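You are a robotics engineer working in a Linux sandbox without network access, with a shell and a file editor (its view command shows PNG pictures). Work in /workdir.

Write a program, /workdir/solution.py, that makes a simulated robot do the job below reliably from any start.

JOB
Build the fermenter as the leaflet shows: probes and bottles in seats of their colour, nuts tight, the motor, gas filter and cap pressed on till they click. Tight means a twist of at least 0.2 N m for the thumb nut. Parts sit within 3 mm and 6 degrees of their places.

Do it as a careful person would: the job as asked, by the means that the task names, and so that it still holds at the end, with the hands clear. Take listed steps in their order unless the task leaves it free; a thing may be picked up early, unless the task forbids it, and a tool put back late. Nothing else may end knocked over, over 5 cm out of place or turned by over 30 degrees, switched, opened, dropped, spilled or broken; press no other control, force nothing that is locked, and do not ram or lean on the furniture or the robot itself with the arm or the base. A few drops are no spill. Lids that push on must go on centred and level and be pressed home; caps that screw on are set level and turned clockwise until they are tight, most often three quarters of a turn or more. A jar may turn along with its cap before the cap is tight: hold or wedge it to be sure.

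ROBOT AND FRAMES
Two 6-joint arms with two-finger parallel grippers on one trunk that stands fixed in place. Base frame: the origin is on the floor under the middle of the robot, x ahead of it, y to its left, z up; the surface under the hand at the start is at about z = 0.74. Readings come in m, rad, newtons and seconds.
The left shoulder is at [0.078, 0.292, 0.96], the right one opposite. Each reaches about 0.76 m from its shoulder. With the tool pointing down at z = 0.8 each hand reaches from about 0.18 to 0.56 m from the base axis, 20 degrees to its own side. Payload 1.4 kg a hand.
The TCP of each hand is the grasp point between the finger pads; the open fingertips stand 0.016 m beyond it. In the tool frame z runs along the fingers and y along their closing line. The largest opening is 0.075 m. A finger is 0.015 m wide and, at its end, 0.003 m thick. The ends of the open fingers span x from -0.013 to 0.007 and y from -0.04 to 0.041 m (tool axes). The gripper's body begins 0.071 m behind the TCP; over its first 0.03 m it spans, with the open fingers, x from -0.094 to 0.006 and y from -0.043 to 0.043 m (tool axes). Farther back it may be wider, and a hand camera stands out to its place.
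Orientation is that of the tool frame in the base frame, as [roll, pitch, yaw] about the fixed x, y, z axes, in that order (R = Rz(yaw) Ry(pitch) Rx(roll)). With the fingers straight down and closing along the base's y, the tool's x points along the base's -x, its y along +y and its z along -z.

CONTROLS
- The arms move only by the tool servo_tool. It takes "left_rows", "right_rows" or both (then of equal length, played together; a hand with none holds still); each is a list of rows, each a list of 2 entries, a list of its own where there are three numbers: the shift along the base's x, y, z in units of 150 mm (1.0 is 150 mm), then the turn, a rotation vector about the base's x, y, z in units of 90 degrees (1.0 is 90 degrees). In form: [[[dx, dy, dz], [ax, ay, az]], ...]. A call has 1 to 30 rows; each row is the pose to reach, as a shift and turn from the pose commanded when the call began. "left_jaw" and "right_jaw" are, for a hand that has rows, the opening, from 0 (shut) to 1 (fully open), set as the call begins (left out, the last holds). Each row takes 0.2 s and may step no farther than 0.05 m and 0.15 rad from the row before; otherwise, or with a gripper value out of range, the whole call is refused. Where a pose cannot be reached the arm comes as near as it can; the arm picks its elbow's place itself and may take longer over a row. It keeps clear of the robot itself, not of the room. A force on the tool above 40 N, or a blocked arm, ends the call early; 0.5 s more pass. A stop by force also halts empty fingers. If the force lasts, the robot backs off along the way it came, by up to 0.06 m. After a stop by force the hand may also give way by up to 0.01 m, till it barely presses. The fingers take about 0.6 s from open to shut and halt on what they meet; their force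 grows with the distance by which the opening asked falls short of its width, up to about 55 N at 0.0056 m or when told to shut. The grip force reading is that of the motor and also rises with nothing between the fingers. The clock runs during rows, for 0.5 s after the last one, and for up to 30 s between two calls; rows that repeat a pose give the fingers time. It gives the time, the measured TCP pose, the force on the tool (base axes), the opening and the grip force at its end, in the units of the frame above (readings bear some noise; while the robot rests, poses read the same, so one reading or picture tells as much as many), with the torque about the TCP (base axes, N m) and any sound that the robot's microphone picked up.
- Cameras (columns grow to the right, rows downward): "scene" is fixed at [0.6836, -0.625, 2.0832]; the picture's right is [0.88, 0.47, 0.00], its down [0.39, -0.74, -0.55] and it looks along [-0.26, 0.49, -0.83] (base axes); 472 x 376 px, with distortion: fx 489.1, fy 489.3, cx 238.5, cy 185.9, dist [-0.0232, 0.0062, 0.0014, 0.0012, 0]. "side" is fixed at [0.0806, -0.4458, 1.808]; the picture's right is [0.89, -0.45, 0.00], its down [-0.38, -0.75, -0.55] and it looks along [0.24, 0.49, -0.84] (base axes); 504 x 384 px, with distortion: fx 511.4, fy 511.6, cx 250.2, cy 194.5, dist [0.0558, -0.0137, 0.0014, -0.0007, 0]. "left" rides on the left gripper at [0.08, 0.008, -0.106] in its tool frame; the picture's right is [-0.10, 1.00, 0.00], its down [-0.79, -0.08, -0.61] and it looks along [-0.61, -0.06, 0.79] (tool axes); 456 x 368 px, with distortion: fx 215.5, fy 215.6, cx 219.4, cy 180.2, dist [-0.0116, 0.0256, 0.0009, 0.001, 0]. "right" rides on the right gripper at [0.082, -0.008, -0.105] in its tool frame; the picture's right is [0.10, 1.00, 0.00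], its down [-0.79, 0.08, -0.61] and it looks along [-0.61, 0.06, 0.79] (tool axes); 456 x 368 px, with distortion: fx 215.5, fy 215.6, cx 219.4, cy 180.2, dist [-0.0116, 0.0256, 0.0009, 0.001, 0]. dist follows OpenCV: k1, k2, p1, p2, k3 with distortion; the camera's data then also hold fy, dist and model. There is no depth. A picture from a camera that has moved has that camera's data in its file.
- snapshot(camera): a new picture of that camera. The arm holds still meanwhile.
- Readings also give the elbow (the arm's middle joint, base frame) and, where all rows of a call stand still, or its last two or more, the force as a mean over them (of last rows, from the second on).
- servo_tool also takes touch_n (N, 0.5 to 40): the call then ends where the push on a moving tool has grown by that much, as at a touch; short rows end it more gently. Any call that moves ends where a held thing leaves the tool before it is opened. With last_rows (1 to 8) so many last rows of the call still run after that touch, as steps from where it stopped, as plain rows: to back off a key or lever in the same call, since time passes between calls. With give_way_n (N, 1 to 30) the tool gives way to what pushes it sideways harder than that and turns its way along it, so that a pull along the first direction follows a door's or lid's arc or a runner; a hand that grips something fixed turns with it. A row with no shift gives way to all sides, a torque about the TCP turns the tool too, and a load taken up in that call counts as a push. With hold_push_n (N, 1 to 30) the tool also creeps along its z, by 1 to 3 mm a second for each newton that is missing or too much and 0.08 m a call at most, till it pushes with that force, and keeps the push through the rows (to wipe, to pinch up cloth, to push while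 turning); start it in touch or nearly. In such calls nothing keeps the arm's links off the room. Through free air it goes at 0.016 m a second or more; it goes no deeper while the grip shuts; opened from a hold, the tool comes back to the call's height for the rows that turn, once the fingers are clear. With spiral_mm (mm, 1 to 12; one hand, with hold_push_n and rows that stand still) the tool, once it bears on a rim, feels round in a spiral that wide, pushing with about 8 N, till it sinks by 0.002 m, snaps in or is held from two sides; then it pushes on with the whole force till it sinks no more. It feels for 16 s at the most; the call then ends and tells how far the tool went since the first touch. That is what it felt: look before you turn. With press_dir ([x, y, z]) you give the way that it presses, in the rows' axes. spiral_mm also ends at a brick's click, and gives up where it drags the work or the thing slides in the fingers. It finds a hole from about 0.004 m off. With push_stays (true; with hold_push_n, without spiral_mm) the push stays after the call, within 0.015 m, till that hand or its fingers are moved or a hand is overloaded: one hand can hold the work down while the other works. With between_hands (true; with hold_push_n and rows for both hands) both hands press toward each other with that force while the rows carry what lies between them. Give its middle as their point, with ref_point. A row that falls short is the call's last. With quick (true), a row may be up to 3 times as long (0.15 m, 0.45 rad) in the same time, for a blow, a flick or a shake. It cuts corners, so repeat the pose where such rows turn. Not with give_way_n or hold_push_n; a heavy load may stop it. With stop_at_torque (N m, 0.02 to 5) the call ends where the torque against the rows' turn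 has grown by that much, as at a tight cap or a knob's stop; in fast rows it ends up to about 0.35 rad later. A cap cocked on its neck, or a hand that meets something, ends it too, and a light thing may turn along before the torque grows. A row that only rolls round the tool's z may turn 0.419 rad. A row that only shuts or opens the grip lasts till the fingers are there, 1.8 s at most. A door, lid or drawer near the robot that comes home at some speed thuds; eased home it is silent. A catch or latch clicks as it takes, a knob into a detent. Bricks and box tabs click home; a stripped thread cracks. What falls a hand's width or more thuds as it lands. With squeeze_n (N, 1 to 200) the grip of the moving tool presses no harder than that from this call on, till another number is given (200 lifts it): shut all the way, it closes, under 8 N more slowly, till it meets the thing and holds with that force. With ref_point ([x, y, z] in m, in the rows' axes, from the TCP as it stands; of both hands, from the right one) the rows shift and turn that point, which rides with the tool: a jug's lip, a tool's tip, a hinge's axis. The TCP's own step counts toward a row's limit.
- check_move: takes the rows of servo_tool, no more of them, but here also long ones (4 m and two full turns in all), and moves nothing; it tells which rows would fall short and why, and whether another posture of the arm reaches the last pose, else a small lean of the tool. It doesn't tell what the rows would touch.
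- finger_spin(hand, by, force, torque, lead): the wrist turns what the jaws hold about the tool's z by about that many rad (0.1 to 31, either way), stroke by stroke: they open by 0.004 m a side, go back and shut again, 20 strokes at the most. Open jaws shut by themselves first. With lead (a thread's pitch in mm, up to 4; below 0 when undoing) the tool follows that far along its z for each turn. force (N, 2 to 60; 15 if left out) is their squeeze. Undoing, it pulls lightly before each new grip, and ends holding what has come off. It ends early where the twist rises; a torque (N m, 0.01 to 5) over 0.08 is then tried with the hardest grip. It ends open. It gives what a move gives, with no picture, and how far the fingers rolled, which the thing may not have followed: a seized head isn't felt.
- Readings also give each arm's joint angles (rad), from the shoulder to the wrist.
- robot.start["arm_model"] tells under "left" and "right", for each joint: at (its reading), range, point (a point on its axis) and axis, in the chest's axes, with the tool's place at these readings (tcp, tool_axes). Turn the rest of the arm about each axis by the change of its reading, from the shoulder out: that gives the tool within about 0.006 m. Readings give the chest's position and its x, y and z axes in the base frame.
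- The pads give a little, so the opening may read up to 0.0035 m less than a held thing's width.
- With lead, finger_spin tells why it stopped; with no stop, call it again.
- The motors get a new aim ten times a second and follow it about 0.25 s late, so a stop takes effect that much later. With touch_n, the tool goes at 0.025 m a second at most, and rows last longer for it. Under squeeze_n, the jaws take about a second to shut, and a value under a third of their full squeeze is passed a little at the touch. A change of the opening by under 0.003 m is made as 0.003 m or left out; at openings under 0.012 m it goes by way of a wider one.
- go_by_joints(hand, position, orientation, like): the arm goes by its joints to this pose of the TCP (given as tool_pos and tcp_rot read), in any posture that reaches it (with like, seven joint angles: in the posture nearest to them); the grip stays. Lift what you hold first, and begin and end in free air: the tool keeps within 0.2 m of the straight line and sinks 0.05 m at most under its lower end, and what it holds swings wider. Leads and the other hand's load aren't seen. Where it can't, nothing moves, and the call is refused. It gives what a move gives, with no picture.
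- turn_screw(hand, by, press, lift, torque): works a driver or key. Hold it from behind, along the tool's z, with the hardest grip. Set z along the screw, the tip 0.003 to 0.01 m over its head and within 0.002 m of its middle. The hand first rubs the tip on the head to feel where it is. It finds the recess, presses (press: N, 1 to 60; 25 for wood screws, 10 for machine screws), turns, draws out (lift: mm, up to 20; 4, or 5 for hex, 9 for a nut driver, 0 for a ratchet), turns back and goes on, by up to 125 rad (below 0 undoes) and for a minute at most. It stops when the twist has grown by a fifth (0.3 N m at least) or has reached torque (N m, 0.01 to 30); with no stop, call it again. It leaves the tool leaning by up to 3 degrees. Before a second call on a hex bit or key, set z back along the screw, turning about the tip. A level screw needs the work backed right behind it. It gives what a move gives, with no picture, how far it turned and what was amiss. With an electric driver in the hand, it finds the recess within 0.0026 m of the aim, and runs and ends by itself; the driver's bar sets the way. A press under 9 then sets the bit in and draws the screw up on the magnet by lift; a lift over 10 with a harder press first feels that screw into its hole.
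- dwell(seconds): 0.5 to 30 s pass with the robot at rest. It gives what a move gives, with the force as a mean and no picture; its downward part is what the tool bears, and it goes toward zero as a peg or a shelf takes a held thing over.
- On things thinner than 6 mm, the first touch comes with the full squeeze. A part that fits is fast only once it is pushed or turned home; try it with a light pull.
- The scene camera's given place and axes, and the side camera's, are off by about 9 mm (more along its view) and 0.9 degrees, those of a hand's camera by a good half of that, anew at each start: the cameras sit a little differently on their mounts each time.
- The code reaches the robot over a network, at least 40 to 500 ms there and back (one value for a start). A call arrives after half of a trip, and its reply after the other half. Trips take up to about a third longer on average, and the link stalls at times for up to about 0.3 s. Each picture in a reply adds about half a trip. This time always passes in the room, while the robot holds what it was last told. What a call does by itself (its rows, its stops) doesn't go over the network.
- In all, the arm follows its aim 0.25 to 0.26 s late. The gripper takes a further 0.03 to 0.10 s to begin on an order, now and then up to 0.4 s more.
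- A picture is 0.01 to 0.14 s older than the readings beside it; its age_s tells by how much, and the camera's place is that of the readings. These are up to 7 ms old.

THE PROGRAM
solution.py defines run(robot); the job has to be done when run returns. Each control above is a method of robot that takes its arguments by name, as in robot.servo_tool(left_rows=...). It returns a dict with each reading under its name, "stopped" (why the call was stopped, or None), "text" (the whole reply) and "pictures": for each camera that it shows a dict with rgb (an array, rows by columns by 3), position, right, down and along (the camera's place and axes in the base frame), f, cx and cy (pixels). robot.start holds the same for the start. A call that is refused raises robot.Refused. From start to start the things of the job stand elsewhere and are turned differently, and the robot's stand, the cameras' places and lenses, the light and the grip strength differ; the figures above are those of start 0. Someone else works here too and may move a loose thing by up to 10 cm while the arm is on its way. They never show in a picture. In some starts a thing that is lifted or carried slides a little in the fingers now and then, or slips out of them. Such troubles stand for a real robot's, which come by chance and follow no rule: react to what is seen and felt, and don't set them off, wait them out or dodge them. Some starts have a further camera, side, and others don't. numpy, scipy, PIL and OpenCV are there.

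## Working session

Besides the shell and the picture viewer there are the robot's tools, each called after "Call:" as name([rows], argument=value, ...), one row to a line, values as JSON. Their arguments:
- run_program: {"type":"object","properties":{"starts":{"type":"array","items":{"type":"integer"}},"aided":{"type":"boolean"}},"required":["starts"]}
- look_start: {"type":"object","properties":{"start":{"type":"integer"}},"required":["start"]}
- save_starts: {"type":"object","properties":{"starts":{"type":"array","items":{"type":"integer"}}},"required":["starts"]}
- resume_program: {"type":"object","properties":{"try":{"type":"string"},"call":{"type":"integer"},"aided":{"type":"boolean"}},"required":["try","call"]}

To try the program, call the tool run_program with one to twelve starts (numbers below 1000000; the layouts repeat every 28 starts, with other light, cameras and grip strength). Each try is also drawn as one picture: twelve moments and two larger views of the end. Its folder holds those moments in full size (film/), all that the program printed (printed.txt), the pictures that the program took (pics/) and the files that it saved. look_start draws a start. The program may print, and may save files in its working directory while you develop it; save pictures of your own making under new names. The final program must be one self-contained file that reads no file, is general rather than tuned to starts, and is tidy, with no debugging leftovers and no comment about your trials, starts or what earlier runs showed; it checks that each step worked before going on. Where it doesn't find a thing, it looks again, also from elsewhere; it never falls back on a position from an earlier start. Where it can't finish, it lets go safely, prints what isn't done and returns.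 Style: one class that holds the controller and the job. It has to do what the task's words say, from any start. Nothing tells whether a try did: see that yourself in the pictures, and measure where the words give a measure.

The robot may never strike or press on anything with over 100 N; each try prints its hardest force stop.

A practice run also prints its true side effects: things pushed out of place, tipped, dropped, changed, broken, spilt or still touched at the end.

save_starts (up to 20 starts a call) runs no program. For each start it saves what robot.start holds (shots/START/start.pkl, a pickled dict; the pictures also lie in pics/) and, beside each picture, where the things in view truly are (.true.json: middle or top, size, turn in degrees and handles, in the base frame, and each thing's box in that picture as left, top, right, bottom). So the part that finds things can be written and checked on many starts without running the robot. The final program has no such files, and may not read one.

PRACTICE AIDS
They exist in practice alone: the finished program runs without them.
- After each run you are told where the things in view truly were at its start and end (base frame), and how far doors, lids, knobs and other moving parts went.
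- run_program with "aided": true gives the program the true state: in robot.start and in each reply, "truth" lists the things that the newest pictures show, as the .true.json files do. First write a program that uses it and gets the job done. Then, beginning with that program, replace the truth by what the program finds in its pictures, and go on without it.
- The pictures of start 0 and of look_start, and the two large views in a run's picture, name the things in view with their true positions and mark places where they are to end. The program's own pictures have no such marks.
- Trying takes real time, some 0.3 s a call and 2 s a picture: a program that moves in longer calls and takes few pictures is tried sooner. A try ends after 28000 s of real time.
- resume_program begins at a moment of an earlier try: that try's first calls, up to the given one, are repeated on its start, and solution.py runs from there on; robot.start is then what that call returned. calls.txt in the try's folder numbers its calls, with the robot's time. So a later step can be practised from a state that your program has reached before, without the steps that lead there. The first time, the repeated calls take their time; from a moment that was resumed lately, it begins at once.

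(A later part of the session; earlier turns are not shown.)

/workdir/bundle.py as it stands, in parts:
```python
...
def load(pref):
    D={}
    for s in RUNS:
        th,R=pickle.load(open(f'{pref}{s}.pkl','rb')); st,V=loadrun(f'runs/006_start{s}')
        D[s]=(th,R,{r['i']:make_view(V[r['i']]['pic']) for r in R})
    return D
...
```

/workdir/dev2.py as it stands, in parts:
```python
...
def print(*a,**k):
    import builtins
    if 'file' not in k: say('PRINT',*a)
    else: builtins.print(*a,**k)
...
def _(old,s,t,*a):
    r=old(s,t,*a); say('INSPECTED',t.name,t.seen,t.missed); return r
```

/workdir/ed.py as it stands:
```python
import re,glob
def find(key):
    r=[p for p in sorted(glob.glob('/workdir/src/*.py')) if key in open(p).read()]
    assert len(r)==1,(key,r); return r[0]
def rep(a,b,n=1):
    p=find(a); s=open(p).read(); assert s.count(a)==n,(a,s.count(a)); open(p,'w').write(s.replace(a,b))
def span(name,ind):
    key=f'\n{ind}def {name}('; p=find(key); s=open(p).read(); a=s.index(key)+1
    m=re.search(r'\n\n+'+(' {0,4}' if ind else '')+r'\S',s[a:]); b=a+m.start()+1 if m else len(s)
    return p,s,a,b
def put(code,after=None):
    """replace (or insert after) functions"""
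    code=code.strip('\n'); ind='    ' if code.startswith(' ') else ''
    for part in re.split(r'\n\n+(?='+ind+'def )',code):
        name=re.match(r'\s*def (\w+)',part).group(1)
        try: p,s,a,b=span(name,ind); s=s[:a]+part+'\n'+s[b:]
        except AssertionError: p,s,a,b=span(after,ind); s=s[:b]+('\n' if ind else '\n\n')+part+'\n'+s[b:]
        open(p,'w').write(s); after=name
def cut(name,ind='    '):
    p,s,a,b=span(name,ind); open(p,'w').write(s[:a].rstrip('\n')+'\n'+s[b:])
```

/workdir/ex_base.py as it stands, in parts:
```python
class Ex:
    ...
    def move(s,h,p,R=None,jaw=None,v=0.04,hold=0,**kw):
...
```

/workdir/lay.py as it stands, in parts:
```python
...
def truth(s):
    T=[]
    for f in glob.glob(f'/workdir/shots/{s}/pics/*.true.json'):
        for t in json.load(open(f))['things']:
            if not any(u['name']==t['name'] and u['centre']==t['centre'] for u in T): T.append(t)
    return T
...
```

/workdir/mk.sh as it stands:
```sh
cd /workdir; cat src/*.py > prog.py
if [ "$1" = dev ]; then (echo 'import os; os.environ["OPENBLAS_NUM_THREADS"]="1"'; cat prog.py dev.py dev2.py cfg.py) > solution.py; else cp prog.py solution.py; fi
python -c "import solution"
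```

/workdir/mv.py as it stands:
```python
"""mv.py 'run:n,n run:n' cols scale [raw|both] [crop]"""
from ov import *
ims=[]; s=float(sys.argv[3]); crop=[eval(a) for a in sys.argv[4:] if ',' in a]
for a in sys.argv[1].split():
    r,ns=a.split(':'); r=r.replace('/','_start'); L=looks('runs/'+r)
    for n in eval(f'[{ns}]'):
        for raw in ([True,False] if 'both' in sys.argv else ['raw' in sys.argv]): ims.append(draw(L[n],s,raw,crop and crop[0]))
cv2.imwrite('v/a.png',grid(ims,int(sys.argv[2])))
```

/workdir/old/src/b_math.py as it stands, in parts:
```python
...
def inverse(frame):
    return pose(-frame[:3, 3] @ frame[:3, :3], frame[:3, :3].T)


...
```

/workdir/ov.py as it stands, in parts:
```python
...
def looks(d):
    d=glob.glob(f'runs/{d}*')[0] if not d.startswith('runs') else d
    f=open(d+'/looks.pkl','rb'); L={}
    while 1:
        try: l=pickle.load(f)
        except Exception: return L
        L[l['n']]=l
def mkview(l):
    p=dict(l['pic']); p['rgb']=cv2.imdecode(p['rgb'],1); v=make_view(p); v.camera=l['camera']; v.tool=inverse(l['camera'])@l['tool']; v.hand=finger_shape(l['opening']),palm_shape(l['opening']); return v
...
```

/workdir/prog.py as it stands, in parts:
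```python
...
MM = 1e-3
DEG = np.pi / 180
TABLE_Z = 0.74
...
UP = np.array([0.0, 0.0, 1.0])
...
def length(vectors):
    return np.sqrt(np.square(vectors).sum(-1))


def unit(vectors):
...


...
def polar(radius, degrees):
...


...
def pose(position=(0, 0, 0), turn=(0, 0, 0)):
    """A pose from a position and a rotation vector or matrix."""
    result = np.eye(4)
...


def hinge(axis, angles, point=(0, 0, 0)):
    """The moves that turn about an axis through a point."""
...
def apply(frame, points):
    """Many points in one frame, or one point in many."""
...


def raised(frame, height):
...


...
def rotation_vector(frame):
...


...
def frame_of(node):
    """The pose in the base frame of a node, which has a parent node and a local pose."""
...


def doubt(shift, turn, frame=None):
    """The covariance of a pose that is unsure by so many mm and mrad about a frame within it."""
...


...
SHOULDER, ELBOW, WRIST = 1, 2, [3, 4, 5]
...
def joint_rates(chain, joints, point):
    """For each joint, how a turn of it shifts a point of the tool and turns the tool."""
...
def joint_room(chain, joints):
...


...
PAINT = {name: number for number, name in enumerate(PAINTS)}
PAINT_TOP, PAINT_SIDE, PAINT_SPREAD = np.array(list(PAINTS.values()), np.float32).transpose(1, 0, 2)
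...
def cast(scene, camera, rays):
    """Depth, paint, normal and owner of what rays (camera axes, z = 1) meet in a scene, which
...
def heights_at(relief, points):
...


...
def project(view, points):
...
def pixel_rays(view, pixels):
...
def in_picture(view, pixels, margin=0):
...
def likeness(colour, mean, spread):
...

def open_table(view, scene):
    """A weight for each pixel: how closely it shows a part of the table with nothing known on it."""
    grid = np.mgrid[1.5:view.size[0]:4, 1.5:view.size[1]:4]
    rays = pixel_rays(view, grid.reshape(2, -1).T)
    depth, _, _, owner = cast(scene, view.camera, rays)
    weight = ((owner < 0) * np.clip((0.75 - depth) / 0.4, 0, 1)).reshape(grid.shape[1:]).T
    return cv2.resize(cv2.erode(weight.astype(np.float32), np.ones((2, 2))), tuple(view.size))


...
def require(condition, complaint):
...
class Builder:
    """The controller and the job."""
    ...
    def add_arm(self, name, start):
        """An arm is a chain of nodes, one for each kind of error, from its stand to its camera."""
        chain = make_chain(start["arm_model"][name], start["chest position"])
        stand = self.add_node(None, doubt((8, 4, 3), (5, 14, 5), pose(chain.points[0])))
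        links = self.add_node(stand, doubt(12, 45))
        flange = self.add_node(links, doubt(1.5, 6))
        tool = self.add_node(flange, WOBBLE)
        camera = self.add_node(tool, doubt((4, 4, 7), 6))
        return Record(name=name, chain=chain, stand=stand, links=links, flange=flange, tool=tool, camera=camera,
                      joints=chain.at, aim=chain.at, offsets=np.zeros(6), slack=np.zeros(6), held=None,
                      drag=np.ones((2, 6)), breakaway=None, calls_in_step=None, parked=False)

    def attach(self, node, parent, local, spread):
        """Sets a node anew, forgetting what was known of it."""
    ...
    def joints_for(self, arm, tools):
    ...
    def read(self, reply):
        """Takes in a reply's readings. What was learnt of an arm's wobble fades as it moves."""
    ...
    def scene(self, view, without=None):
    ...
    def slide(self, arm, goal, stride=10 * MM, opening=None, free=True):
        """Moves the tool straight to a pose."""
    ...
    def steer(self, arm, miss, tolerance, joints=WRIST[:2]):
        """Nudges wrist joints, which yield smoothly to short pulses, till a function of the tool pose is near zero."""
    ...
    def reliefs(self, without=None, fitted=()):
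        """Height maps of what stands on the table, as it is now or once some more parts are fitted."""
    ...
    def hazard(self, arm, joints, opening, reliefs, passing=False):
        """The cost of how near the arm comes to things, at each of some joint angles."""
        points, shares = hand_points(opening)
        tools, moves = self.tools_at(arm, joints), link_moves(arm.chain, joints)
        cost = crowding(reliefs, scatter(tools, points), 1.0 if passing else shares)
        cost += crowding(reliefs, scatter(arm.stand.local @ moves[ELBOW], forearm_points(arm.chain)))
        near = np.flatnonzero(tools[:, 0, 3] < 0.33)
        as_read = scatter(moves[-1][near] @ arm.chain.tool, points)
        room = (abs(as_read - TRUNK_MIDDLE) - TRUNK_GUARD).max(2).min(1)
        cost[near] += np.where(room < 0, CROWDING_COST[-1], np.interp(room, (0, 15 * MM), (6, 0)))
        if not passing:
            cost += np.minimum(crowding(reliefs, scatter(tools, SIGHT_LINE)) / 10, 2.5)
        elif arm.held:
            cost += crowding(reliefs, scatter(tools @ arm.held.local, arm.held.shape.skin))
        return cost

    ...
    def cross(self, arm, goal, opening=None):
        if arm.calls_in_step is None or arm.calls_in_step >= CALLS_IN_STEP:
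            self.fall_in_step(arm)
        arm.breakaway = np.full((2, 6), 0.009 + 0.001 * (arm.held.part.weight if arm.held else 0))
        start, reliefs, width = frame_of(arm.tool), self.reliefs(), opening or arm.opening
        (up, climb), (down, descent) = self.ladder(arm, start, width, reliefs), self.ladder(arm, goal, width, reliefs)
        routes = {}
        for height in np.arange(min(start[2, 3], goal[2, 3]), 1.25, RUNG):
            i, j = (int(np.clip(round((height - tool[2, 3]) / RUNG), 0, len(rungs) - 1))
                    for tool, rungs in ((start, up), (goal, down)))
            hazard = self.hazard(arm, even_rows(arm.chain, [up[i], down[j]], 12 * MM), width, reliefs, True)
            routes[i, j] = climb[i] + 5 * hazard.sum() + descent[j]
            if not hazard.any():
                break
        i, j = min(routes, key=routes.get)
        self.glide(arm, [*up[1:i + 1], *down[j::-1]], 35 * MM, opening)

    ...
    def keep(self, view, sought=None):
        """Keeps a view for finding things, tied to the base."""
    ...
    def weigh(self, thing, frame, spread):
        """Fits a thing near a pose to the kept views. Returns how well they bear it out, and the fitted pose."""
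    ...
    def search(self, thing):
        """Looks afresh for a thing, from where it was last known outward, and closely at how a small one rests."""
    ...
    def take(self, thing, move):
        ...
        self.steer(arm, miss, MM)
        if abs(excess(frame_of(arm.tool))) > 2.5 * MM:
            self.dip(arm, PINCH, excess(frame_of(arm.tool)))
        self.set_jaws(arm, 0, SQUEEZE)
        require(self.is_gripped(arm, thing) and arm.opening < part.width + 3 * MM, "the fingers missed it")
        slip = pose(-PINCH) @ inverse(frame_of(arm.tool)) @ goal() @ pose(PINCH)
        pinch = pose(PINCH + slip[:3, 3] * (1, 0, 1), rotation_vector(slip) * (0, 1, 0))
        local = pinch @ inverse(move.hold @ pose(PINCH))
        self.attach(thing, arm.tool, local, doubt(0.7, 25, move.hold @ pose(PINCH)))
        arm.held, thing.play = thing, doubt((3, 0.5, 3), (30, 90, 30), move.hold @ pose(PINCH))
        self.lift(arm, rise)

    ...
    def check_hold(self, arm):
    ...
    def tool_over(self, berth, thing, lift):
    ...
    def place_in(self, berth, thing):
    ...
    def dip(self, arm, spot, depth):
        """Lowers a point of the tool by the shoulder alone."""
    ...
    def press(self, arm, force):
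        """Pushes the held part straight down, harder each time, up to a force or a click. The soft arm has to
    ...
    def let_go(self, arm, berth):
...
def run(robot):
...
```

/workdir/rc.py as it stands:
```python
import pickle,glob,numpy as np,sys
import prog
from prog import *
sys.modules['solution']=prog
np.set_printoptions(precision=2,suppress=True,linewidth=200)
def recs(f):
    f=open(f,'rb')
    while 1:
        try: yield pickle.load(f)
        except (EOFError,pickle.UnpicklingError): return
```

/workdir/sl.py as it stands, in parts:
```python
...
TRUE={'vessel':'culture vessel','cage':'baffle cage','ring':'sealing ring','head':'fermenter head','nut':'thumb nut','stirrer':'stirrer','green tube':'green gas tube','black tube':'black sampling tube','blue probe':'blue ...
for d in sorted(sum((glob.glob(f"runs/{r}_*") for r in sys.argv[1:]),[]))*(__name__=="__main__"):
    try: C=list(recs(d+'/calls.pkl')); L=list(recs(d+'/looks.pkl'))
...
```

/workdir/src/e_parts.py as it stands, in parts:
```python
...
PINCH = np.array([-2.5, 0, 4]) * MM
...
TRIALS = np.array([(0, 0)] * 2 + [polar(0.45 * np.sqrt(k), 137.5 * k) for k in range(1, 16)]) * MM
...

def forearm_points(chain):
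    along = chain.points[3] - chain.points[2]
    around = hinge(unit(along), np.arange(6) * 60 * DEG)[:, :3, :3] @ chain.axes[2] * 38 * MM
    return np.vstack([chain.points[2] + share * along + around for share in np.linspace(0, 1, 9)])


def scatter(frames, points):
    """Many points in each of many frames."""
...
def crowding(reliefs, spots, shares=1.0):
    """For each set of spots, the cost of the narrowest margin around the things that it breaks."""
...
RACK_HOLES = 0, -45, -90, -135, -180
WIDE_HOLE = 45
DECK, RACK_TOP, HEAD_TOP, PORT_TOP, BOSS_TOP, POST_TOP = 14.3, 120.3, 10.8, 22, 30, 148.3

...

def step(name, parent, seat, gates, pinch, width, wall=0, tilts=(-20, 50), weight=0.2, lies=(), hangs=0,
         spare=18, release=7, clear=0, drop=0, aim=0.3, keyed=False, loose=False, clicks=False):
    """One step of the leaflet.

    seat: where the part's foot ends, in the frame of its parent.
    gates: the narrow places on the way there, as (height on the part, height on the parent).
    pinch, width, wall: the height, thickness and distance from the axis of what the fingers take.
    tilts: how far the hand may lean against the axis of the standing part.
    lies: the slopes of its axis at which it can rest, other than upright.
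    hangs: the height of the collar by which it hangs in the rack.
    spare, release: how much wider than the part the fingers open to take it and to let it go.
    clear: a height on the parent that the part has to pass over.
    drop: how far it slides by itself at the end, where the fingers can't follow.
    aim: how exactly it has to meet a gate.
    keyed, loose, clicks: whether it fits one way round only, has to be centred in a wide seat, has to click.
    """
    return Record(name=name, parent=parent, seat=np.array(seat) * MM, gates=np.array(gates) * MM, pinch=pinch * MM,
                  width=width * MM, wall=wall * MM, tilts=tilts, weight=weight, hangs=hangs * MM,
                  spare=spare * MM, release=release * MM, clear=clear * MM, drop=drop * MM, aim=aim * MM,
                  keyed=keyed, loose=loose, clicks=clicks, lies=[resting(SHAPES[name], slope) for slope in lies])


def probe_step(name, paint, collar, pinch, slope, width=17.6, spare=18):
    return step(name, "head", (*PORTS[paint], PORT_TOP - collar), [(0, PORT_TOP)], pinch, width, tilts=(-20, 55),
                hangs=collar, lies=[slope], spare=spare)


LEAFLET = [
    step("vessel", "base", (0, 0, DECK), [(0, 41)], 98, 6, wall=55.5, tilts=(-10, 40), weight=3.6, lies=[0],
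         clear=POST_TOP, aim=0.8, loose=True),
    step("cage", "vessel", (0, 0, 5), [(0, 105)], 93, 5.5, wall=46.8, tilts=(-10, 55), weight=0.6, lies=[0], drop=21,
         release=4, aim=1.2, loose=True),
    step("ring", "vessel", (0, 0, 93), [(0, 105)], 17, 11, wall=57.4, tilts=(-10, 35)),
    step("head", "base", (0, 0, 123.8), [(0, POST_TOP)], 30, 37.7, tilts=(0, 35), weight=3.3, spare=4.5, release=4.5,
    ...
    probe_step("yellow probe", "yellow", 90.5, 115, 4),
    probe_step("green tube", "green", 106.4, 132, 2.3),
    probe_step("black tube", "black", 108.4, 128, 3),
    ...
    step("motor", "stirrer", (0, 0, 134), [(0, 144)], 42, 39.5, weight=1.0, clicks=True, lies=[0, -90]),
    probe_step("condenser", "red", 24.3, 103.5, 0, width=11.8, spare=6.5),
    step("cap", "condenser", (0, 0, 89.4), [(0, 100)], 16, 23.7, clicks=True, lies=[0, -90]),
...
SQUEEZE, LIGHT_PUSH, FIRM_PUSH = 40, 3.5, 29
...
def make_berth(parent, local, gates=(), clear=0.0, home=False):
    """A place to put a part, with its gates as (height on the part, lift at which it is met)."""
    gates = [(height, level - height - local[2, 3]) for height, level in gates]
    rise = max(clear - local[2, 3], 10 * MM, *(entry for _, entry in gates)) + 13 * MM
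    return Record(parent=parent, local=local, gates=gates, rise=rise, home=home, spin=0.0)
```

View /workdir/start0/pics/000_scene.png

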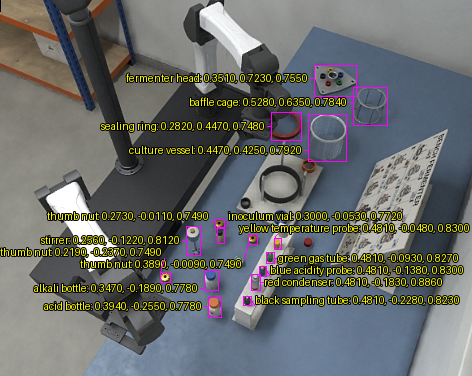

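```bash
cd /workdir && cat > e1.py <<'E'
from ed import *
put('''
def sleeve(start, end, radius):
    """Points around a straight link."""
    around = hinge(unit(end - start), np.arange(8) * 45 * DEG)[:, :3, :3] @ unit(np.cross(end - start, UP)) * radius
    return np.vstack([spot + around for spot in np.linspace(start, end, int(length(end - start) / 0.03) + 2)])
''','forearm_points')
cut('forearm_points','')
rep('''        cost += crowding(reliefs, scatter(arm.stand.local @ moves[ELBOW], forearm_points(arm.chain)))
''','''        links = [scatter(arm.stand.local @ move, link) for move, link in zip(moves[ELBOW:], arm.sleeves)]
        cost += crowding(reliefs, np.hstack(links))
''')
rep('''        return Record(name=name, chain=chain, stand=stand,''','''        elbow, knuckle, motor = chain.points[2:5]
        sleeves = sleeve(elbow, knuckle, 38 * MM), sleeve(motor, motor + unit(motor - chain.wrist) * 58 * MM, 31 * MM)
        return Record(name=name, chain=chain, stand=stand,''')
rep('''                      drag=np.ones((2, 6)), breakaway''','''                      sleeves=sleeves, drag=np.ones((2, 6)), breakaway''')
rep('''        arm.breakaway = np.full((2, 6)''','''        require(joint_room(arm.chain, self.joints_for(arm, goal)) > -0.2, "it is out of reach")
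        arm.breakaway = np.full((2, 6)''')
rep('[(0, 105)], 93, 5.5, wall=46.8, tilts=(-10, 55), weight=0.6, lies=[0], drop=21,','[(0, 105)], 89, 5.5, wall=46.8, tilts=(-10, 55), weight=0.6, lies=[0], drop=25,')
rep('24.3, 103.5, 0,','24.3, 101, 0,')
rep('''lies=(), hangs=0,
         spare=18,''','''lies=(), hangs=0,
         foot=0, spare=18,''')
rep('''    hangs: the height of the collar by which it hangs in the rack.
''','''    hangs, foot: the height of the collar by which it hangs in the rack, and of a foot that can catch there.
''')
rep('''hangs=hangs * MM,
''','''hangs=hangs * MM, foot=foot * MM,
''')
rep('''slope, width=17.6, spare=18):''','''slope, width=17.6, **others):''')
rep('''lies=[slope], spare=spare)''','''lies=[slope], **others)''')
rep('106.4, 132, 2.3)','106.4, 132, 2.3, foot=17)')
rep('''WIDE_HOLE = 45
''','''WIDE_HOLE, RACK_PLATE = 45, 20
''')
rep('''        self.attach(thing, arm.tool, local, doubt(0.7, 25, move.hold @ pose(PINCH)))
''','''        rest = make_berth(thing.parent, thing.local @ move.turn)
        self.attach(thing, arm.tool, local, doubt(0.7, 25, move.hold @ pose(PINCH)))
''')
rep('self.lift(arm, rise)','self.lift(arm, rest, rise)')
put('''
    def lift(self, arm, rest, rise):
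        """Lifts what was just gripped, with its foot through the rack's hole or out from under the trunk if need
        be. If it catches, it is left where it rests."""
        thing, part = arm.held, arm.held.part
        outward = np.clip(0.18 - apply(frame_of(thing), thing.shape.skin)[:, 0].min(), 0, 0.06)
        clear, entry = pose((outward, 0, rise)) @ frame_of(arm.tool), part.hangs - part.foot - RACK_PLATE * MM
        exits = (self.enter(arm, rest, part.foot, entry, trial, -1) for trial in range(len(TRIALS)))
        if rest.parent is not self.rack or not part.foot or any(exits):
            self.slide(arm, clear, 15 * MM, free=False)
        if clear[2, 3] - frame_of(arm.tool)[2, 3] > 16 * MM:
            self.lower(arm, rest, 0)
            self.let_go(arm, rest)
            raise RuntimeError("it catches on something")
        self.check_hold(arm)

    def enter(self, arm, berth, height, entry, trial, way=1):
        """Tries to get the held part down (or up) through a narrow place. The wrist aims it, a little aside in
        later trials. Then the shoulder alone dips it, since the other joints stick exactly where they are."""
        thing = arm.held
        keyed, spot = berth.home and thing.part.keyed, apply(thing.local, UP * height)
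        aside = TRIALS[trial] * (1 + self.whim % 1.5)

        def miss(tool):
            place = inverse(frame_of(berth)) @ tool @ thing.local
            sweep = joint_rates(arm.chain, arm.joints, spot)[SHOULDER, :3] @ frame_of(berth)[:3, :3]
            landing = apply(place, UP * height) - sweep * (place[2, 3] - entry) / sweep[2]
            return np.r_[landing[:2] - aside, [0.08 * rotation_vector(place)[2]] * keyed]

        def gap():
            return way * (self.place_in(berth, thing)[2] - entry)

        if not 0 < gap() < 25 * MM:
            self.slide(arm, self.tool_over(berth, thing, entry + way * 11 * MM), free=False)
        if gap() > 7 * MM:
            self.dip(arm, spot, way * (gap() - 5 * MM))
        if trial % 3 < 2 - (trial > 2):
            self.steer(arm, miss, 1.2 * MM, WRIST[:2 + keyed])
            self.check_hold(arm)
        self.steer(arm, miss, thing.part.aim, WRIST[:2 + keyed])
        self.dip(arm, spot, way * (gap() + 7 * MM))
        return gap() < -2.5 * MM
''')
put('''
    def lower(self, arm, berth, lift):
        """Slides the held part down to a lift over a berth, in stages too short for the soft arm to press hard
        on anything. Returns whether the part kept up."""
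        height, stage = self.place_in(berth, arm.held)[2], 14 * MM
        while height > lift:
            height, stage = height - stage if height - stage > lift + 5 * MM else lift, 28 * MM
            goal = self.tool_over(berth, arm.held, height)
            self.slide(arm, goal, 8 * MM, free=False)
            if length(apply(frame_of(arm.tool) - goal, PINCH)) > 9 * MM:
                return False
        return True

    def seat(self, arm, berth):
        """Takes the held part all the way down. Returns whether it got there, and clicked if it should."""
        thing, part = arm.held, arm.held.part
        drop, loose, clicks = (part.drop, part.loose, part.clicks) if berth.home else (0, False, False)
        if not self.lower(arm, berth, drop or 5 * MM * loose):
            return False
        if loose:
            self.check_hold(arm)
            self.steer(arm, lambda tool: (tool @ thing.local - frame_of(berth))[:2, 3], 0.7 * MM)
            if drop:
                return True
            self.slide(arm, raised(frame_of(arm.tool), -self.place_in(berth, thing)[2]), 2 * MM, free=False)
        self.press(arm, FIRM_PUSH if clicks else LIGHT_PUSH if berth.gates else 1.5)
        allowance = min([6.5 * MM] + [0.42 * entry for _, entry in berth.gates])
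        return self.clicked if clicks else self.place_in(berth, thing)[2] < allowance
''','dip')
E
python e1.py; grep -n "TRIALS =" src/*.py; python - <<'E'
import re,glob,collections
# how many trials were needed per gate
for f in sorted(glob.glob('/workdir/runs/022_*/log.txt')):
    out=[];n=0;name=''
    for l in open(f):
        if ' plan ' in l: name=l.split(' plan ')[1].split()[0]; n=0
        if ' dip in berth' in l and float(re.search(r'want (\S+)',l)[1])>6.9: n+=1
        if 'LET GO' in l and n>1: out.append(f'{name[:4]}{n}')
    print(f.split('/')[-2],*out)
E
```

```text
src/e_parts.py:15:TRIALS = np.array([(0, 0)] * 2 + [polar(0.45 * np.sqrt(k), 137.5 * k) for k in range(1, 16)]) * MM
022_start15 cage2 head2 nut2 nut2 stir2 gree2 blue3
022_start16 vess11
022_start17 ring2
022_start18 ring2 nut2 nut2 stir2 blac2 cap2 filt2 alka2
022_start2 ring2 nut2 nut2 nut4 nut2 stir2 yell2 blac2 blue9 cap2 filt2 alka2
022_start21 ring2 nut2 nut2 stir12 blue2 moto2 cond2
022_start27 ring17 nut2 nut2 nut2 stir2 yell2 gree2 cond2 cap2 filt2 alka2
022_start33
022_start38
022_start7
022_start8 vess2 cage3 ring2 nut2 nut2 nut2 stir2 gree5
022_start9 nut2 nut2 nut2 stir2 gree2 blue2 cap2 filt2
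```

```bash
cd /workdir && show(){ awk "/==== STEP $2 /,/LET GO/" runs/022_start$1/log.txt | grep -E "dip in|press|LET GO|hold moved" | sed -E 's/ p[0-9]+ [0-9]+s c[0-9]+//; s/ gates \[[^]]*\]//; s/ dq \[[^]]*\]//; s/ M \[[^]]*\]//; s/ op [0-9.]+//; s/ +/ /g; s/ TRUE.*//' | cut -c1-110 | sed -n "$3"; }; show 27 2 '1,9p;$p'; echo; show 21 7 '1,12p;$p'; echo; show 2 11 '1,16p;$p'
```

```text
[124] hold moved [-0.1 -0.1 0.2][ 0.8 -5.5 10.5]
[126] hold moved [-0. 0. -0.][-0.6 -0.8 0.4]
[127] dip in berth [-4.6 -1.4 16.5] axis [29.8 21.5] want 7.9 F [-0.6 1.1 -0.2]
[130] hold moved [-0. 0. -0.][-0.7 -0. 0.4]
[135] dip in berth [-0.3 -2. 6.2] axis [29.4 36.7] want 10.9 F [-0.9 0.5 0. ]
[138] press (3.5,) False in berth [ 0.7 -1.4 6.7] axis [-4.5 4.8] F [-0.3 -0.6 3.3]
[140] dip in berth [-1.1 -1.6 16.4] axis [19.9 16.2] want 5.3 F [-0.4 0.5 0.3]
[143] hold moved [-0. 0. 0.][-2.5 0.4 1. ]
[148] dip in berth [-0.6 -2.2 6.4] axis [36.1 29.9] want 11.7 F [-0.6 0.7 1.9]
[297] LET GO ring True in berth [-0.8 -0.1 -0. ] axis [2.3 2.3]

[570] hold moved [-0.9 0. -0.3][ 3. 6.7 -2.1]
[573] hold moved [ 0.4 -0.1 0.9][ 5.8 81.9 -3.7]
[578] hold moved [ 0. 0. -0.1][-0.6 -0.2 0.5]
[586] dip in berth [ -0.7 -1.1 111.4] axis [50.1 71.6] want 16.8 F [-2.6 -3.3 0.4]
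[590] hold moved [-0. 0. 0.][-0.2 -0.3 0.1]
[596] dip in berth [ -1.6 -1.6 110.5] axis [18.1 28.5] want 15.8 F [-3.3 -4.6 -0.6]
[598] dip in berth [ -6.8 -3.6 112.3] axis [25.2 26.7] want 4.3 F [-0.8 -1.2 -2.7]
[603] dip in berth [ -0.5 -0.1 110.3] axis [12.9 21.3] want 9.8 F [-3. -3.4 0.4]
[607] hold moved [-0. 0. -0.][-0.1 -0. 0.1]
[616] dip in berth [ -1. -1.8 110.5] axis [17.8 22.3] want 14.1 F [-4. -3.4 -0.5]
[618] dip in berth [ -2.2 -1.5 112.9] axis [17.3 17.1] want 3.3 F [-0.2 -0.8 -1.6]
[621] dip in berth [ 0.4 0.4 110.5] axis [15.2 16.8] want 9.3 F [-3.7 -3.5 0.3]
[688] LET GO stirrer True in berth [-0.4 -0.4 0.3] axis [-1.8 -2.4]

[634] hold moved [ 0.5 0.1 -0.2][ 4.8 59.3 -5.8]
[636] hold moved [-0. 0. -0.2][ 0.1 -7.9 -0.2]
[637] dip in berth [ 0.7 0.2 106.6] axis [ 0.5 12.7] want 3.2 F [-1. -2.3 -1.3]
[638] hold moved [-0. 0. -0.1][-0.1 -7.1 0. ]
[643] dip in berth [ -0.3 0.4 100. ] axis [ 4.3 21.7] want 11.9 F [-1.4 -3.9 0.6]
[645] dip in berth [ -1. 1.4 104.8] axis [ 2.8 10.3] want 9.3 F [-0.1 -3.6 -1.3]
[650] hold moved [-0. 0. -0.1][-0. -4.9 -0. ]
[659] dip in berth [ 0.2 -1.6 99.7] axis [ 0.4 30.9] want 15.5 F [-0.3 -1.3 2.1]
[661] dip in berth [ -1.4 -0.3 105.9] axis [ 1.6 13.3] want 7.2 F [-1.3 -1.9 -1.3]
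[670] dip in berth [-1.3 -1.9 99.6] axis [ 4.7 27.6] want 12.4 F [-1.3 -1.3 0.9]
[672] dip in berth [ -2.6 -0. 107.4] axis [ 2.9 10.8] want 3.9 F [-0.8 -0.4 0.4]
[674] hold moved [-0. 0. -0.][-0. -4.2 -0. ]
[683] dip in berth [-0.6 -0.2 99.4] axis [ 0.5 25.4] want 13.4 F [-1. 0.7 2.5]
[685] dip in berth [ -1.6 0.4 104.4] axis [ 4.3 13.6] want 7.9 F [-1. -2.1 -1.4]
[694] dip in berth [-0. -0.8 99.5] axis [ 2.7 28.9] want 18.0 F [-0.3 0.4 2.6]
[696] dip in berth [ -1.5 0.4 103.7] axis [ 1.7 13.8] want 2.4 F [-1.5 -3.9 -1.5]
[708] LET GO blue probe True in berth [-2.6 0.1 1.3] axis [5. 4.8]
```

```bash
cd /workdir && cat > sh.sh <<'E'
# sh.sh run/start step sedrange [regex]
awk "/==== STEP $2 /{f=1;next} /==== STEP/{f=0} f" runs/${1/\//_start}/log.txt | grep -E "${4:-dip in|press|LET GO|hold moved|PRINT|plan}" | sed -E 's/ [0-9]+s c[0-9]+//; s/ gates \[[^]]*\]//; s/ dq \[[^]]*\]//; s/ M \[[^]]*\]//; s/ +/ /g; s/ z \[.*//' | cut -c1-${5:-120} | sed -n "$3"
E
chmod +x sh.sh; bash sh.sh 022/27 2 p "press|plan|jaws|LET" ; python mv.py "022/27:33,34" 2 1.6 >/dev/null; grep "^\[1[23][0-9] " runs/022_start27/log.txt | grep look | cut -c1-150
```

```text
[115 p33] plan ring left cost 3.2 [311.2 367.9 760.6] tilt 10 hd 30 0.029 home
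[122 p34] jaws (0,) op 10.6 F [0.1 0.3 0. ] 36.7
[138 p37] press (3.5,) False in berth [ 0.7 -1.4 6.7] axis [-4.5 4.8] op 10.6 F [-0.3 -0.6 3.3]
[151 p38] press (3.5,) False in berth [-0.3 -1.5 7. ] axis [-2. 2.6] op 10.6 F [-0.1 0. 2.3]
[162 p38] press (3.5,) False in berth [-1. -1.9 6.6] axis [2. 6.5] op 10.6 F [-0.5 0.5 3.1]
[176 p39] press (3.5,) False in berth [-0.1 -2.2 7.1] axis [0.4 0.4] op 10.6 F [-0.9 0. 2.9]
[185 p39] press (3.5,) False in berth [-0.1 -2.4 6.8] axis [-0.7 5.3] op 10.6 F [ 0.5 -0.1 2.6]
[191 p39] press (3.5,) False in berth [-1.2 -1.5 6.9] axis [2.9 3.5] op 10.6 F [-1. 0.6 3. ]
[200 p40] press (3.5,) False in berth [-0. -1.9 6.8] axis [-2.3 4.7] op 10.6 F [-0.3 0.7 3.5]
[214 p40] press (3.5,) False in berth [-0.7 -2.2 6.8] axis [6.3 7.9] op 10.6 F [0.1 0.2 2.8]
[226 p40] press (3.5,) False in berth [-0.4 -2. 6.5] axis [4.7 7.4] op 10.6 F [0.2 0.7 2.9]
[238 p41] press (3.5,) False in berth [-0.2 -1.7 7.8] axis [ 4. -1.3] op 10.6 F [-0.4 0.2 2.9]
[248 p41] press (3.5,) False in berth [-0.7 -1.9 7.5] axis [5.9 2.8] op 10.6 F [-0.4 0.5 3.3]
[257 p41] press (3.5,) False in berth [-0.2 -2.5 7.4] axis [2.5 5.8] op 10.6 F [-0.1 0.7 3.6]
[266 p42] press (3.5,) False in berth [-0.8 -2. 7.7] axis [4.1 3.3] op 10.6 F [ 0.1 -0.5 2.5]
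[274 p42] press (3.5,) False in berth [-0.1 -2.4 7.3] axis [0.2 9.4] op 10.6 F [-0.9 0.1 3.4]
[284 p42] press (3.5,) False in berth [ 0.3 -2.3 7.1] axis [-3. 8.9] op 10.6 F [0.7 0.1 2. ]
[294 p43] press (3.5,) False in berth [-1.4 -0.7 0.4] axis [10.2 2.7] op 10.6 F [ 0.4 -0.9 1.7]
[295 p43] jaws (0.0176,) op 17.6 F [-0.7 0.9 -0.2] 0.0
[297 p44] LET GO ring True in berth [-0.8 -0.1 -0. ] axis [2.3 2.3] TRUE [ -0.7 -0.3 116. ]
[124 p35 267s c31] look l base:0.65/147/0.9 ring:0.72/146/1.1 head:0.93/39/0.4 nut:0.80/39/0.2
[126 p36 274s c32] look l base:0.47/365/0.8 rack:0.71/9/0.2 vessel:0.65/72/0.4 cage:0.39/102/0.9 ring:0.66/144/0.2 nut:0.78/18/0.2 nut:0.76/20/0.3 fil
[130 p37 278s c32] look l base:0.47/352/0.4 vessel:0.40/63/0.1 cage:0.41/106/0.4 ring:0.66/146/0.2 nut:0.81/18/0.1 nut:0.74/20/0.2 filter:0.54/17/0.1 
```

```bash
cd /workdir && cat > st.py <<'E'
import re,glob,collections,sys,numpy as np
R=collections.defaultdict(list)
for f in sorted(sum((glob.glob(f'/workdir/runs/{r}_*/log.txt') for r in sys.argv[1:]),[])):
    L=open(f).read().split('\n'); name=''; cur=[]
    for i,l in enumerate(L):
        if ' plan ' in l: name=l.split(' plan ')[1].split()[0]+('' if 'home' in l else '*'); cur=[]
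        m=re.search(r' dip in berth \[(.*?)\].*gates \[(.*?)\] want (\S+)',l)
        if m and 'steer' in L[i-1]:
            p=np.fromstring(m[1],sep=' '); g=np.fromstring(m[2],sep=' ')
            if len(g): cur.append(p[2]-g[abs(g-p[2]).argmin()])
        if ('LET GO' in l or 'PRINT' in l) and len(cur)>1+name.startswith('stir'):
            R[name].append(f"{f.split('/')[-2][1:].replace('_start','/')}:{len(cur)}x{np.median(cur[:-1]):.1f}"); cur=[]
for k,v in R.items(): print(k,*v)
E
python st.py 015 016 017 018 019 022
```

```text
ring 19/1:3x-5.2 19/16:13x-5.2 19/3:3x-6.7 22/27:16x-5.6
green 19/11:2x-1.4 22/8:8x-7.5
condenser 19/11:2x-1.8 19/4:3x-2.0 22/9:17x-2.8
black 19/12:9x-1.0
cap 19/13:2x-1.9
blue 22/15:2x-4.4 22/2:6x-0.9
vessel 22/16:17x-5.9 22/16:17x-5.9 22/16:17x-5.8 22/16:11x-6.3 22/16:17x-7.8 22/8:2x-5.9
nut 22/2:3x-6.3
stirrer 22/21:12x-1.9
yellow 22/21:2x-9.5
cage 22/7:17x8.1 22/7:3x9.8 22/8:2x10.0
```

```bash
cd /workdir && bash sh.sh 022/9 13 '1,16p' "press|plan|jaws|LET|hold mo|dip in" 130; echo ...; bash sh.sh 022/9 13 p "press|plan|jaws|LET|hold mo|dip in" 130 | tail -5
```

```text
[600 p110] plan condenser right cost 12.3 [ 478.1 -274.6 940.6] tilt 40 hd 0 0.018300000000000004 home
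[609 p112] jaws (0,) op 0.5 F [0.5 0.1 0.8] 0.1
[610 p112] jaws (0.0055,) op 5.1 F [ 0.1 -0.6 -0.7] 0.1
[612 p113] plan condenser right cost 12.3 [ 478.1 -274.5 940.6] tilt 40 hd 0 0.018300000000000004 home
[618 p115] jaws (0,) op 10.5 F [ 0.5 -0.2 1.1] 32.1
[620 p116] hold moved [-1.8 -0.3 -0.2][ -4.7 -16.9 4. ] TRUE [ 105.3 -383.3 187. ]
[623 p117] hold moved [-4.7 0. 3.9][-1.1 90.3 0.2] TRUE [ 39.3 -3.3 206. ]
[624 p117] dip in berth [-4. -6.2 28.3] axis [106.9 38.4] want 6.8 op 10.5 F [-1.6 -1.8 -0.5]
[626 p118] hold moved [-0.5 -0. 0.5][-0.5 10. 0.4] TRUE [ 42.3 2.6 201. ]
[633 p118] dip in berth [-1. -0.8 20.4] axis [113.2 35.3] want 12.5 op 10.5 F [0.3 0.3 0.1]
[636 p118] press (3.5,) False in berth [-0.7 1.2 4.9] axis [ 1.4 -15.6] op 10.5 F [1.7 1.8 0.7]
[638 p118] dip in berth [ 2.4 -1.3 27.7] axis [ 3.5 10.1] want 9.2 op 10.5 F [-0.6 -1.2 0.4]
[641 p119] hold moved [-0.5 0. 0.6][-0.4 10.2 0.3] TRUE [ 38.3 0.7 198. ]
[648 p119] dip in berth [-1.2 -1.1 16.6] axis [35.6 21.8] want 9.3 op 10.5 F [ 0.4 1. -0.4]
[651 p119] press (3.5,) False in berth [0.6 1.2 5.1] axis [ 0.2 -15.8] op 10.5 F [0.9 1.1 1.8]
[653 p119] dip in berth [ 1.7 -2.6 32.1] axis [0.4 8.6] want 8.2 op 10.5 F [ 0.1 -0.3 0.7]
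...
[799 p127] hold moved [ 0.1 0. -0.1][ 1. 0.6 -1.1] TRUE [ 38.3 0.7 205. ]
[801 p127] dip in berth [-0.2 -0.4 20.9] axis [19.8 30.9] want 18.0 op 10.5 F [-2.1 -1.1 -0.1]
[804 p127] press (3.5,) False in berth [0.6 0.8 0.7] axis [-8.1 -0.8] op 10.5 F [-0.6 0.5 -0.8]
[805 p127] jaws (0.0175,) op 17.5 F [ 0.5 -0.4 -0.4] 0.1
[807 p128] LET GO condenser True in berth [-0.3 -0.2 0.6] axis [-3.2 3.3] TRUE [ 36.3 0.7 172. ]
```

```bash
cd /workdir && cat > e2.py <<'E'
from ed import *
rep('(0, 0, 93), [(0, 105)], 17','(0, 0, 93), [(0, 101)], 17')
rep('home=home, spin=0.0)','home=home, spin=0.0, felt=0.0)')
rep('''        aside = TRIALS[trial] * (1 + self.whim % 1.5)
''','''        aside, contact = TRIALS[trial] * (1 + self.whim % 1.5), entry + way * berth.felt * (trial % 2)
''')
rep('(place[2, 3] - entry) / sweep[2]','(place[2, 3] - contact) / sweep[2]')
rep('''        return gap() < -2.5 * MM
''','''        berth.felt = np.clip(gap() + MM, -4 * MM, 4 * MM)
        return gap() < -2.5 * MM
''')
rep('''The wrist aims it, a little aside in
        later trials. Then the shoulder alone dips it, since the other joints stick exactly where they are."""''','''The wrist aims it, in later trials a
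        little aside or for the height at which it was felt to stop. Then the shoulder alone dips it, since the
        other joints stick exactly where they are."""''')
rep('polar(0.45 * np.sqrt(k), 137.5 * k) for k in range(1, 16)','polar(0.55 * np.sqrt(k), 137.5 * k) for k in range(1, 11)')
put('''
def paint_samples(shape, count):
    """Points spread evenly over the turned surfaces of a shape, with their paints."""
    _, _, r0, z0, r1, z1, paints = shape.bands.T
    areas = np.cumsum((r0 + r1) * np.hypot(r1 - r0, z1 - z0) * (paints != PAINT["void"]))
    steps = np.arange(count) + 0.5
    x, y, r0, z0, r1, z1, paints = shape.bands[np.searchsorted(areas, steps / count * areas[-1])].T
    share = steps * np.sqrt(2) % 1
    dx, dy = polar(r0 + share * (r1 - r0), 137.5 * steps)
    return np.c_[x + dx, y + dy, z0 + share * (z1 - z0)], paints.astype(int)


def resemblance(view, paints):
    """For each pixel, how much it looks like a paint, or like its own in a picture of paints."""
    means, spreads = (PAINT_TOP + PAINT_SIDE) / 2, PAINT_SPREAD * np.float32((1.5, 0.9, 0.9))
    return likeness(view.colour, means[paints], spreads[paints])


def expect(view, scene):
    """Notes for each pixel of a view how far off the known scene is, and how well that explains its colour."""
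    grid = np.mgrid[0.5:view.size[0]:2, 0.5:view.size[1]:2]
    depth, paints = (cv2.resize(np.float32(layer).reshape(grid.shape[1:]).T, tuple(view.size), interpolation=0)
                     for layer in cast(scene, view.camera, pixel_rays(view, grid.reshape(2, -1).T))[:2])
    shifted = (np.roll(paints.astype(int), shift, (0, 1)) for shift in itertools.product((-1, 1), (-1, 1)))
    view.depth, view.explained = depth, np.max([resemblance(view, layer) for layer in shifted], 0)


def paint_scores(views, votes, spots, kinds):
    """For each set of spots, the mean of the votes that some views give for their kinds of paint."""
    total, count = 0, spots.shape[1] / 2
    for view, vote in zip(views, votes):
        seen = apply(inverse(view.camera), spots)
        pixels = project(view, seen)
        x, y = np.moveaxis(np.clip(pixels + 0.5, 0, view.size - 1).astype(int), -1, 0)
        shown = in_picture(view, pixels) & (seen[..., 2] < view.depth[y, x] + 2 * MM)
        weight = shown * np.clip((0.6 - seen[..., 2]) / 0.3, 0, 1)
        total, count = total + (vote[kinds, y, x] * weight).sum(1), count + weight.sum(1)
    return (total + 0.4 * (count - spots.shape[1] / 2)) / count


def stray_poses(views, shape, attitudes, relief, middle, extent, random):
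    """Poses around a point, on top of anything and at any lean, that put a shape's paints where some views show
    them unexpectedly. A crowd of random poses is jiggled, and thinned out by their scores."""
    points, paints = paint_samples(shape, 32)
    paints, kinds = np.unique(paints, return_inverse=True)
    votes = [np.array([resemblance(view, paint) - view.explained for paint in paints]) for view in views]
    feet = random.permutation(shape.skin[ConvexHull(shape.skin).vertices])[:32]

    def jiggled(frames, scale):
        sizes = scale * random.uniform(0, 1, (2, len(frames), 1)) * random.normal(size=(2, len(frames), 3))
        pivots, moves = random.choice(points, len(frames)), np.tile(np.eye(4), (len(frames), 1, 1))
        turns = Rotation.from_rotvec(sizes[0] / shape.reach)
        moves[:, :3, :3], moves[:, :3, 3] = turns.as_matrix(), pivots - turns.apply(pivots) + sizes[1] / 2
        return frames @ moves

    def settled(frames, ceilings):
        spots = scatter(frames, feet)
        ground = heights_at(relief, spots)
        frames[:, 2, 3] += (np.where(ground < ceilings, ground, TABLE_Z) - spots[..., 2]).max(1)
        return frames, paint_scores(views, votes, scatter(frames, points), kinds)

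    count = 20000
    ceilings = TABLE_Z + random.choice((0.02, 0.06, 0.14, 0.3), (count, 1))
    frames = hinge(UP, random.uniform(0, 2 * np.pi, count)) @ random.choice(attitudes, count)
    frames[:, :2, 3] += random.normal(middle[:2], extent, (count, 2))
    frames, scores = settled(jiggled(frames, 0.7 * shape.reach), ceilings)
    for count, rounds, scale in ((2500, 8, 24), (500, 24, 12), (100, 50, 6)):
        best = np.argsort(-scores)[:count]
        frames, scores, ceilings = frames[best], scores[best], ceilings[best]
        for _ in range(rounds):
            others, rivals = settled(jiggled(frames, scale * MM), ceilings)
            frames, scores = np.where((rivals > scores)[:, None, None], others, frames), np.maximum(rivals, scores)
    ends = scatter(frames, np.array([(0, 0, 0), UP * shape.height]))
    for _ in range(12):
        if scores.max() > 0.1:
            yield frames[scores.argmax()], scores.max()
            scores[length(ends - ends[scores.argmax()]).max(1) < 6 * MM] = 0
''','open_table')
E
python e2.py; ./mk.sh; cat > sy.py <<'E'
"""offline builder at a look range: sy.bld(run, ns, idx)"""
from ov import *
import time,re,prog
from sl import TRUE
np.set_printoptions(precision=1,suppress=True,linewidth=200); cv2.setNumThreads(1)
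_L={}
def bld(run,ns,idx):
    d='runs/'+run.replace('/','_start')
    if d not in _L: _L.clear(); _L[d]=looks(d)
    L=_L[d]; ns=[n for n in ns if n in L]
    b=Builder(Record(Refused=KeyError,start=pickle.load(open(f'shots/{int(run.split("/")[1])%28}/start.pkl','rb'))))
    last=L[ns[-1]]['things']; B=last[1][1]
    for t,(n,f,k) in zip(b.things,last): t.local,t.known=f.copy(),k
    t=b.things[idx]; t.known=False; T=[]
    for n in ns:
        l=L[n]; v=mkview(l); v.camera=B@inverse(l['things'][1][1])@v.camera; v.n=n; b.keep(v); expect(v,b.scene(v))
        T+=[x for x in l['truth'] or [] if x['name']==TRUE.get(t.name)]
    from lay import truth
    B0=np.array([x for x in truth(int(run.split('/')[1])%28) if 'yellow' in x['name']][0]['centre'])+(-.10025,.24835,-.09)
    T=[(apply(B,np.array(x['centre'])-B0),x['tilt']) for x in T]
    T=[x for x in T if all(length(x[0]-apply(frame_of(o),o.shape.centre))>.01 for o in b.parts if o.known and o.name==t.name)]
    return b,t,T[-1] if T else None,L
def searches(run):
    L=open('runs/'+run.replace('/','_start')+'/log.txt').read().split('\n'); out=[]; cur=None
    for l in L:
        m=re.match(r'\[\d+ p(\d+)',l)
        if ' SEARCH ' in l: cur=[l.split('SEARCH ')[1],int(m[1])+1,[]]
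        elif cur and 'INSPECTED' in l: cur[2].append(int(m[1]))
        elif cur and (' FOUND ' in l or 'PRINT' in l): out.append((cur[0],cur[1],int(m[1]),cur[2],'FOUND' in l)); cur=None
    return out
if __name__=='__main__':
    for r in sys.argv[1:]: print(r,[(s[0][:6],*s[1:3],int(s[4])) for s in searches(r)][:14])
E
python sy.py 022/7 022/8 022/15 022/17 022/21 022/33 022/38 019/3 019/11 019/9; nproc
```

```text
022/7 [('cage', 46, 75, 0), ('cage', 77, 106, 0), ('cage', 108, 137, 0), ('cage', 139, 141, 1), ('cage', 143, 144, 1), ('cage', 146, 175, 0)]
022/8 [('green ', 106, 135, 0), ('green ', 137, 166, 0), ('green ', 168, 197, 0), ('green ', 199, 228, 0), ('green ', 230, 254, 1), ('green ', 257, 286, 0)]
022/15 [('blue p', 102, 131, 0), ('blue p', 133, 162, 0), ('blue p', 164, 193, 0), ('blue p', 195, 224, 0), ('blue p', 226, 255, 0), ('blue p', 257, 286, 0), ('blue p', 288, 289, 1)]
022/17 [('head', 49, 50, 1), ('nut', 60, 63, 1)]
022/21 [('cage', 28, 29, 1), ('nut', 58, 61, 1), ('nut', 68, 71, 1), ('nut', 78, 81, 1)]
022/33 [('cap', 21, 24, 1), ('nut', 27, 30, 0), ('filter', 34, 37, 1), ('motor', 40, 43, 1), ('cap', 46, 49, 1), ('nut', 52, 55, 1), ('filter', 58, 61, 1), ('motor', 64, 67, 1), ('cap', 70, 73, 1), ('filter', 82, 85, 1), ('motor', 88, 91, 1), ('vial', 94, 95, 1), ('yellow', 98, 99, 1), ('cage', 102, 131, 0)]
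022/38 [('cap', 16, 19, 1), ('nut', 22, 25, 1), ('filter', 29, 32, 1), ('motor', 35, 38, 1), ('cap', 41, 44, 1), ('nut', 47, 50, 1), ('motor', 55, 58, 1), ('cap', 61, 64, 1), ('nut', 67, 71, 1), ('blue p', 78, 79, 1), ('alkali', 82, 83, 1), ('black ', 86, 87, 1), ('vessel', 90, 91, 1), ('green ', 94, 95, 1)]
019/3 []
019/11 []
019/9 []
2
```

```bash
cd /workdir && cat > t2.py <<'E'
from sy import *
IDX={p.name:i+4 for i,p in reversed(list(enumerate(LEAFLET)))}
def test(run,ns,name,n=4):
    b,t,T,L=bld(run,ns,IDX.get(name,name)); t0=time.time(); mid=apply(frame_of(t),t.shape.centre); R=[]
    for f,s in stray_poses(b.views,t.shape,np.array([np.eye(4)]+t.part.lies),b.reliefs()[...,0],mid,.1,b.random):
        w,g=b.weigh(t,f,doubt(2,2/t.shape.reach,pose(t.shape.centre))); R.append((s,w,g))
    def d(g): return f"e{length(apply(g,UP*t.shape.height/2)-T[0])*1e3:.0f}" if T else ''
    print(run,ns[0],t.name,'true tilt',T and T[1],f'{time.time()-t0:.1f}s',*[f"| {s:.2f} {w:.2f} {d(g)} t{np.arccos(g[2,2])/DEG:.0f}" for s,w,g in sorted(R,key=lambda r:-r[0]-r[1])[:n]])
if __name__=='__main__':
  for run,n0,name in [('022/7',46,'cage'),('022/7',77,'cage'),('022/8',106,'green tube'),('022/8',137,'green tube'),('022/15',102,'blue probe'),('022/15',133,'blue probe'),('022/33',102,'cage')]: test(run,range(n0,n0+5),name)
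  for run,n0,name in [('022/38',78,'blue probe'),('022/38',82,'alkali bottle'),('022/38',86,'black tube'),('022/38',90,'vessel'),('022/38',94,'green tube'),('022/33',94,'vial'),('022/33',98,'yellow probe'),('022/17',49,'head'),('022/17',60,'nut'),('022/21',28,'cage'),('022/33',34,'filter'),('022/33',40,'motor')]: test(run,range(n0,n0+2),name)
E
OPENBLAS_NUM_THREADS=1 python t2.py
```

```text
022/7 46 cage true tilt 13 4.7s | 0.81 0.23 e268 t98 | 0.82 0.11 e302 t79 | 0.81 0.11 e263 t97 | 0.85 0.04 e286 t94
022/7 77 cage true tilt 13 3.5s | 0.73 0.66 e4 t13 | 0.74 0.33 e226 t110 | 0.75 0.11 e204 t97 | 0.69 0.11 e208 t89
022/8 106 green tube true tilt 88 6.1s | 0.73 0.57 e1 t87 | 0.74 0.54 e7 t83 | 0.71 0.53 e3 t88 | 0.74 0.41 e14 t80
022/8 137 green tube true tilt 88 4.1s | 0.73 0.55 e4 t87 | 0.69 0.54 e4 t87 | 0.72 0.47 e2 t90 | 0.72 0.45 e5 t90
022/15 102 blue probe true tilt 79 4.3s | 0.54 0.20 e30 t54 | 0.54 0.17 e85 t57 | 0.54 0.15 e85 t38 | 0.50 0.17 e75 t29
022/15 133 blue probe true tilt 79 6.2s | 0.55 0.23 e68 t45 | 0.54 0.20 e70 t45 | 0.54 0.15 e54 t10 | 0.56 0.14 e71 t43
022/33 102 cage true tilt 100 7.1s | 0.63 0.42 e1 t80 | 0.59 0.45 e3 t100 | 0.57 0.41 e1 t80 | 0.51 0.44 e3 t100
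022/38 78 blue probe true tilt 88 2.4s | 0.62 0.82 e2 t87 | 0.64 0.76 e4 t92 | 0.56 0.77 e5 t94 | 0.53 0.74 e5 t86
022/38 82 alkali bottle true tilt 90 2.1s | 0.78 0.79 e3 t90 | 0.76 0.78 e2 t90 | 0.76 0.76 e3 t88 | 0.73 0.78 e2 t90
022/38 86 black tube true tilt None 2.1s | 0.80 0.19  t75 | 0.81 0.17  t28 | 0.80 0.16  t30 | 0.79 0.15  t29
022/38 90 vessel true tilt None 2.5s | 0.74 0.80  t0 | 0.72 0.81  t0 | 0.67 0.80  t0 | 0.66 0.80  t0
022/38 94 green tube true tilt None 3.1s | 0.79 0.76  t89 | 0.76 0.77  t90 | 0.73 0.74  t94 | 0.72 0.75  t92
022/33 94 vial true tilt 90 3.5s | 0.92 0.79 e3 t88 | 0.90 0.80 e4 t89 | 0.84 0.79 e3 t88 | 0.83 0.79 e3 t88
022/33 98 yellow probe true tilt 90 2.1s | 0.82 0.71 e5 t85 | 0.83 0.68 e1 t93 | 0.80 0.65 e11 t101 | 0.81 0.63 e17 t109
022/17 49 head true tilt 0 4.0s | 0.85 0.83 e15 t0 | 0.82 0.83 e15 t0 | 0.80 0.81 e14 t0 | 0.77 0.81 e15 t0
022/17 60 nut true tilt 180 1.2s | 0.87 0.70 e4 t42 | 0.84 0.73 e3 t5 | 0.87 0.64 e2 t177 | 0.84 0.65 e8 t121
022/21 28 cage true tilt 180 2.4s | 0.63 0.74 e3 t1 | 0.50 0.73 e4 t1 | 0.45 0.73 e5 t1 | 0.40 0.73 e5 t1
022/33 34 filter true tilt None 2.4s | 0.84 0.62  t64 | 0.81 0.59  t68 | 0.81 0.57  t117 | 0.81 0.52  t83
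022/33 40 motor true tilt None 3.0s | 0.74 0.33  t145 | 0.73 0.29  t141 | 0.74 0.25  t141 | 0.75 0.24  t158
```

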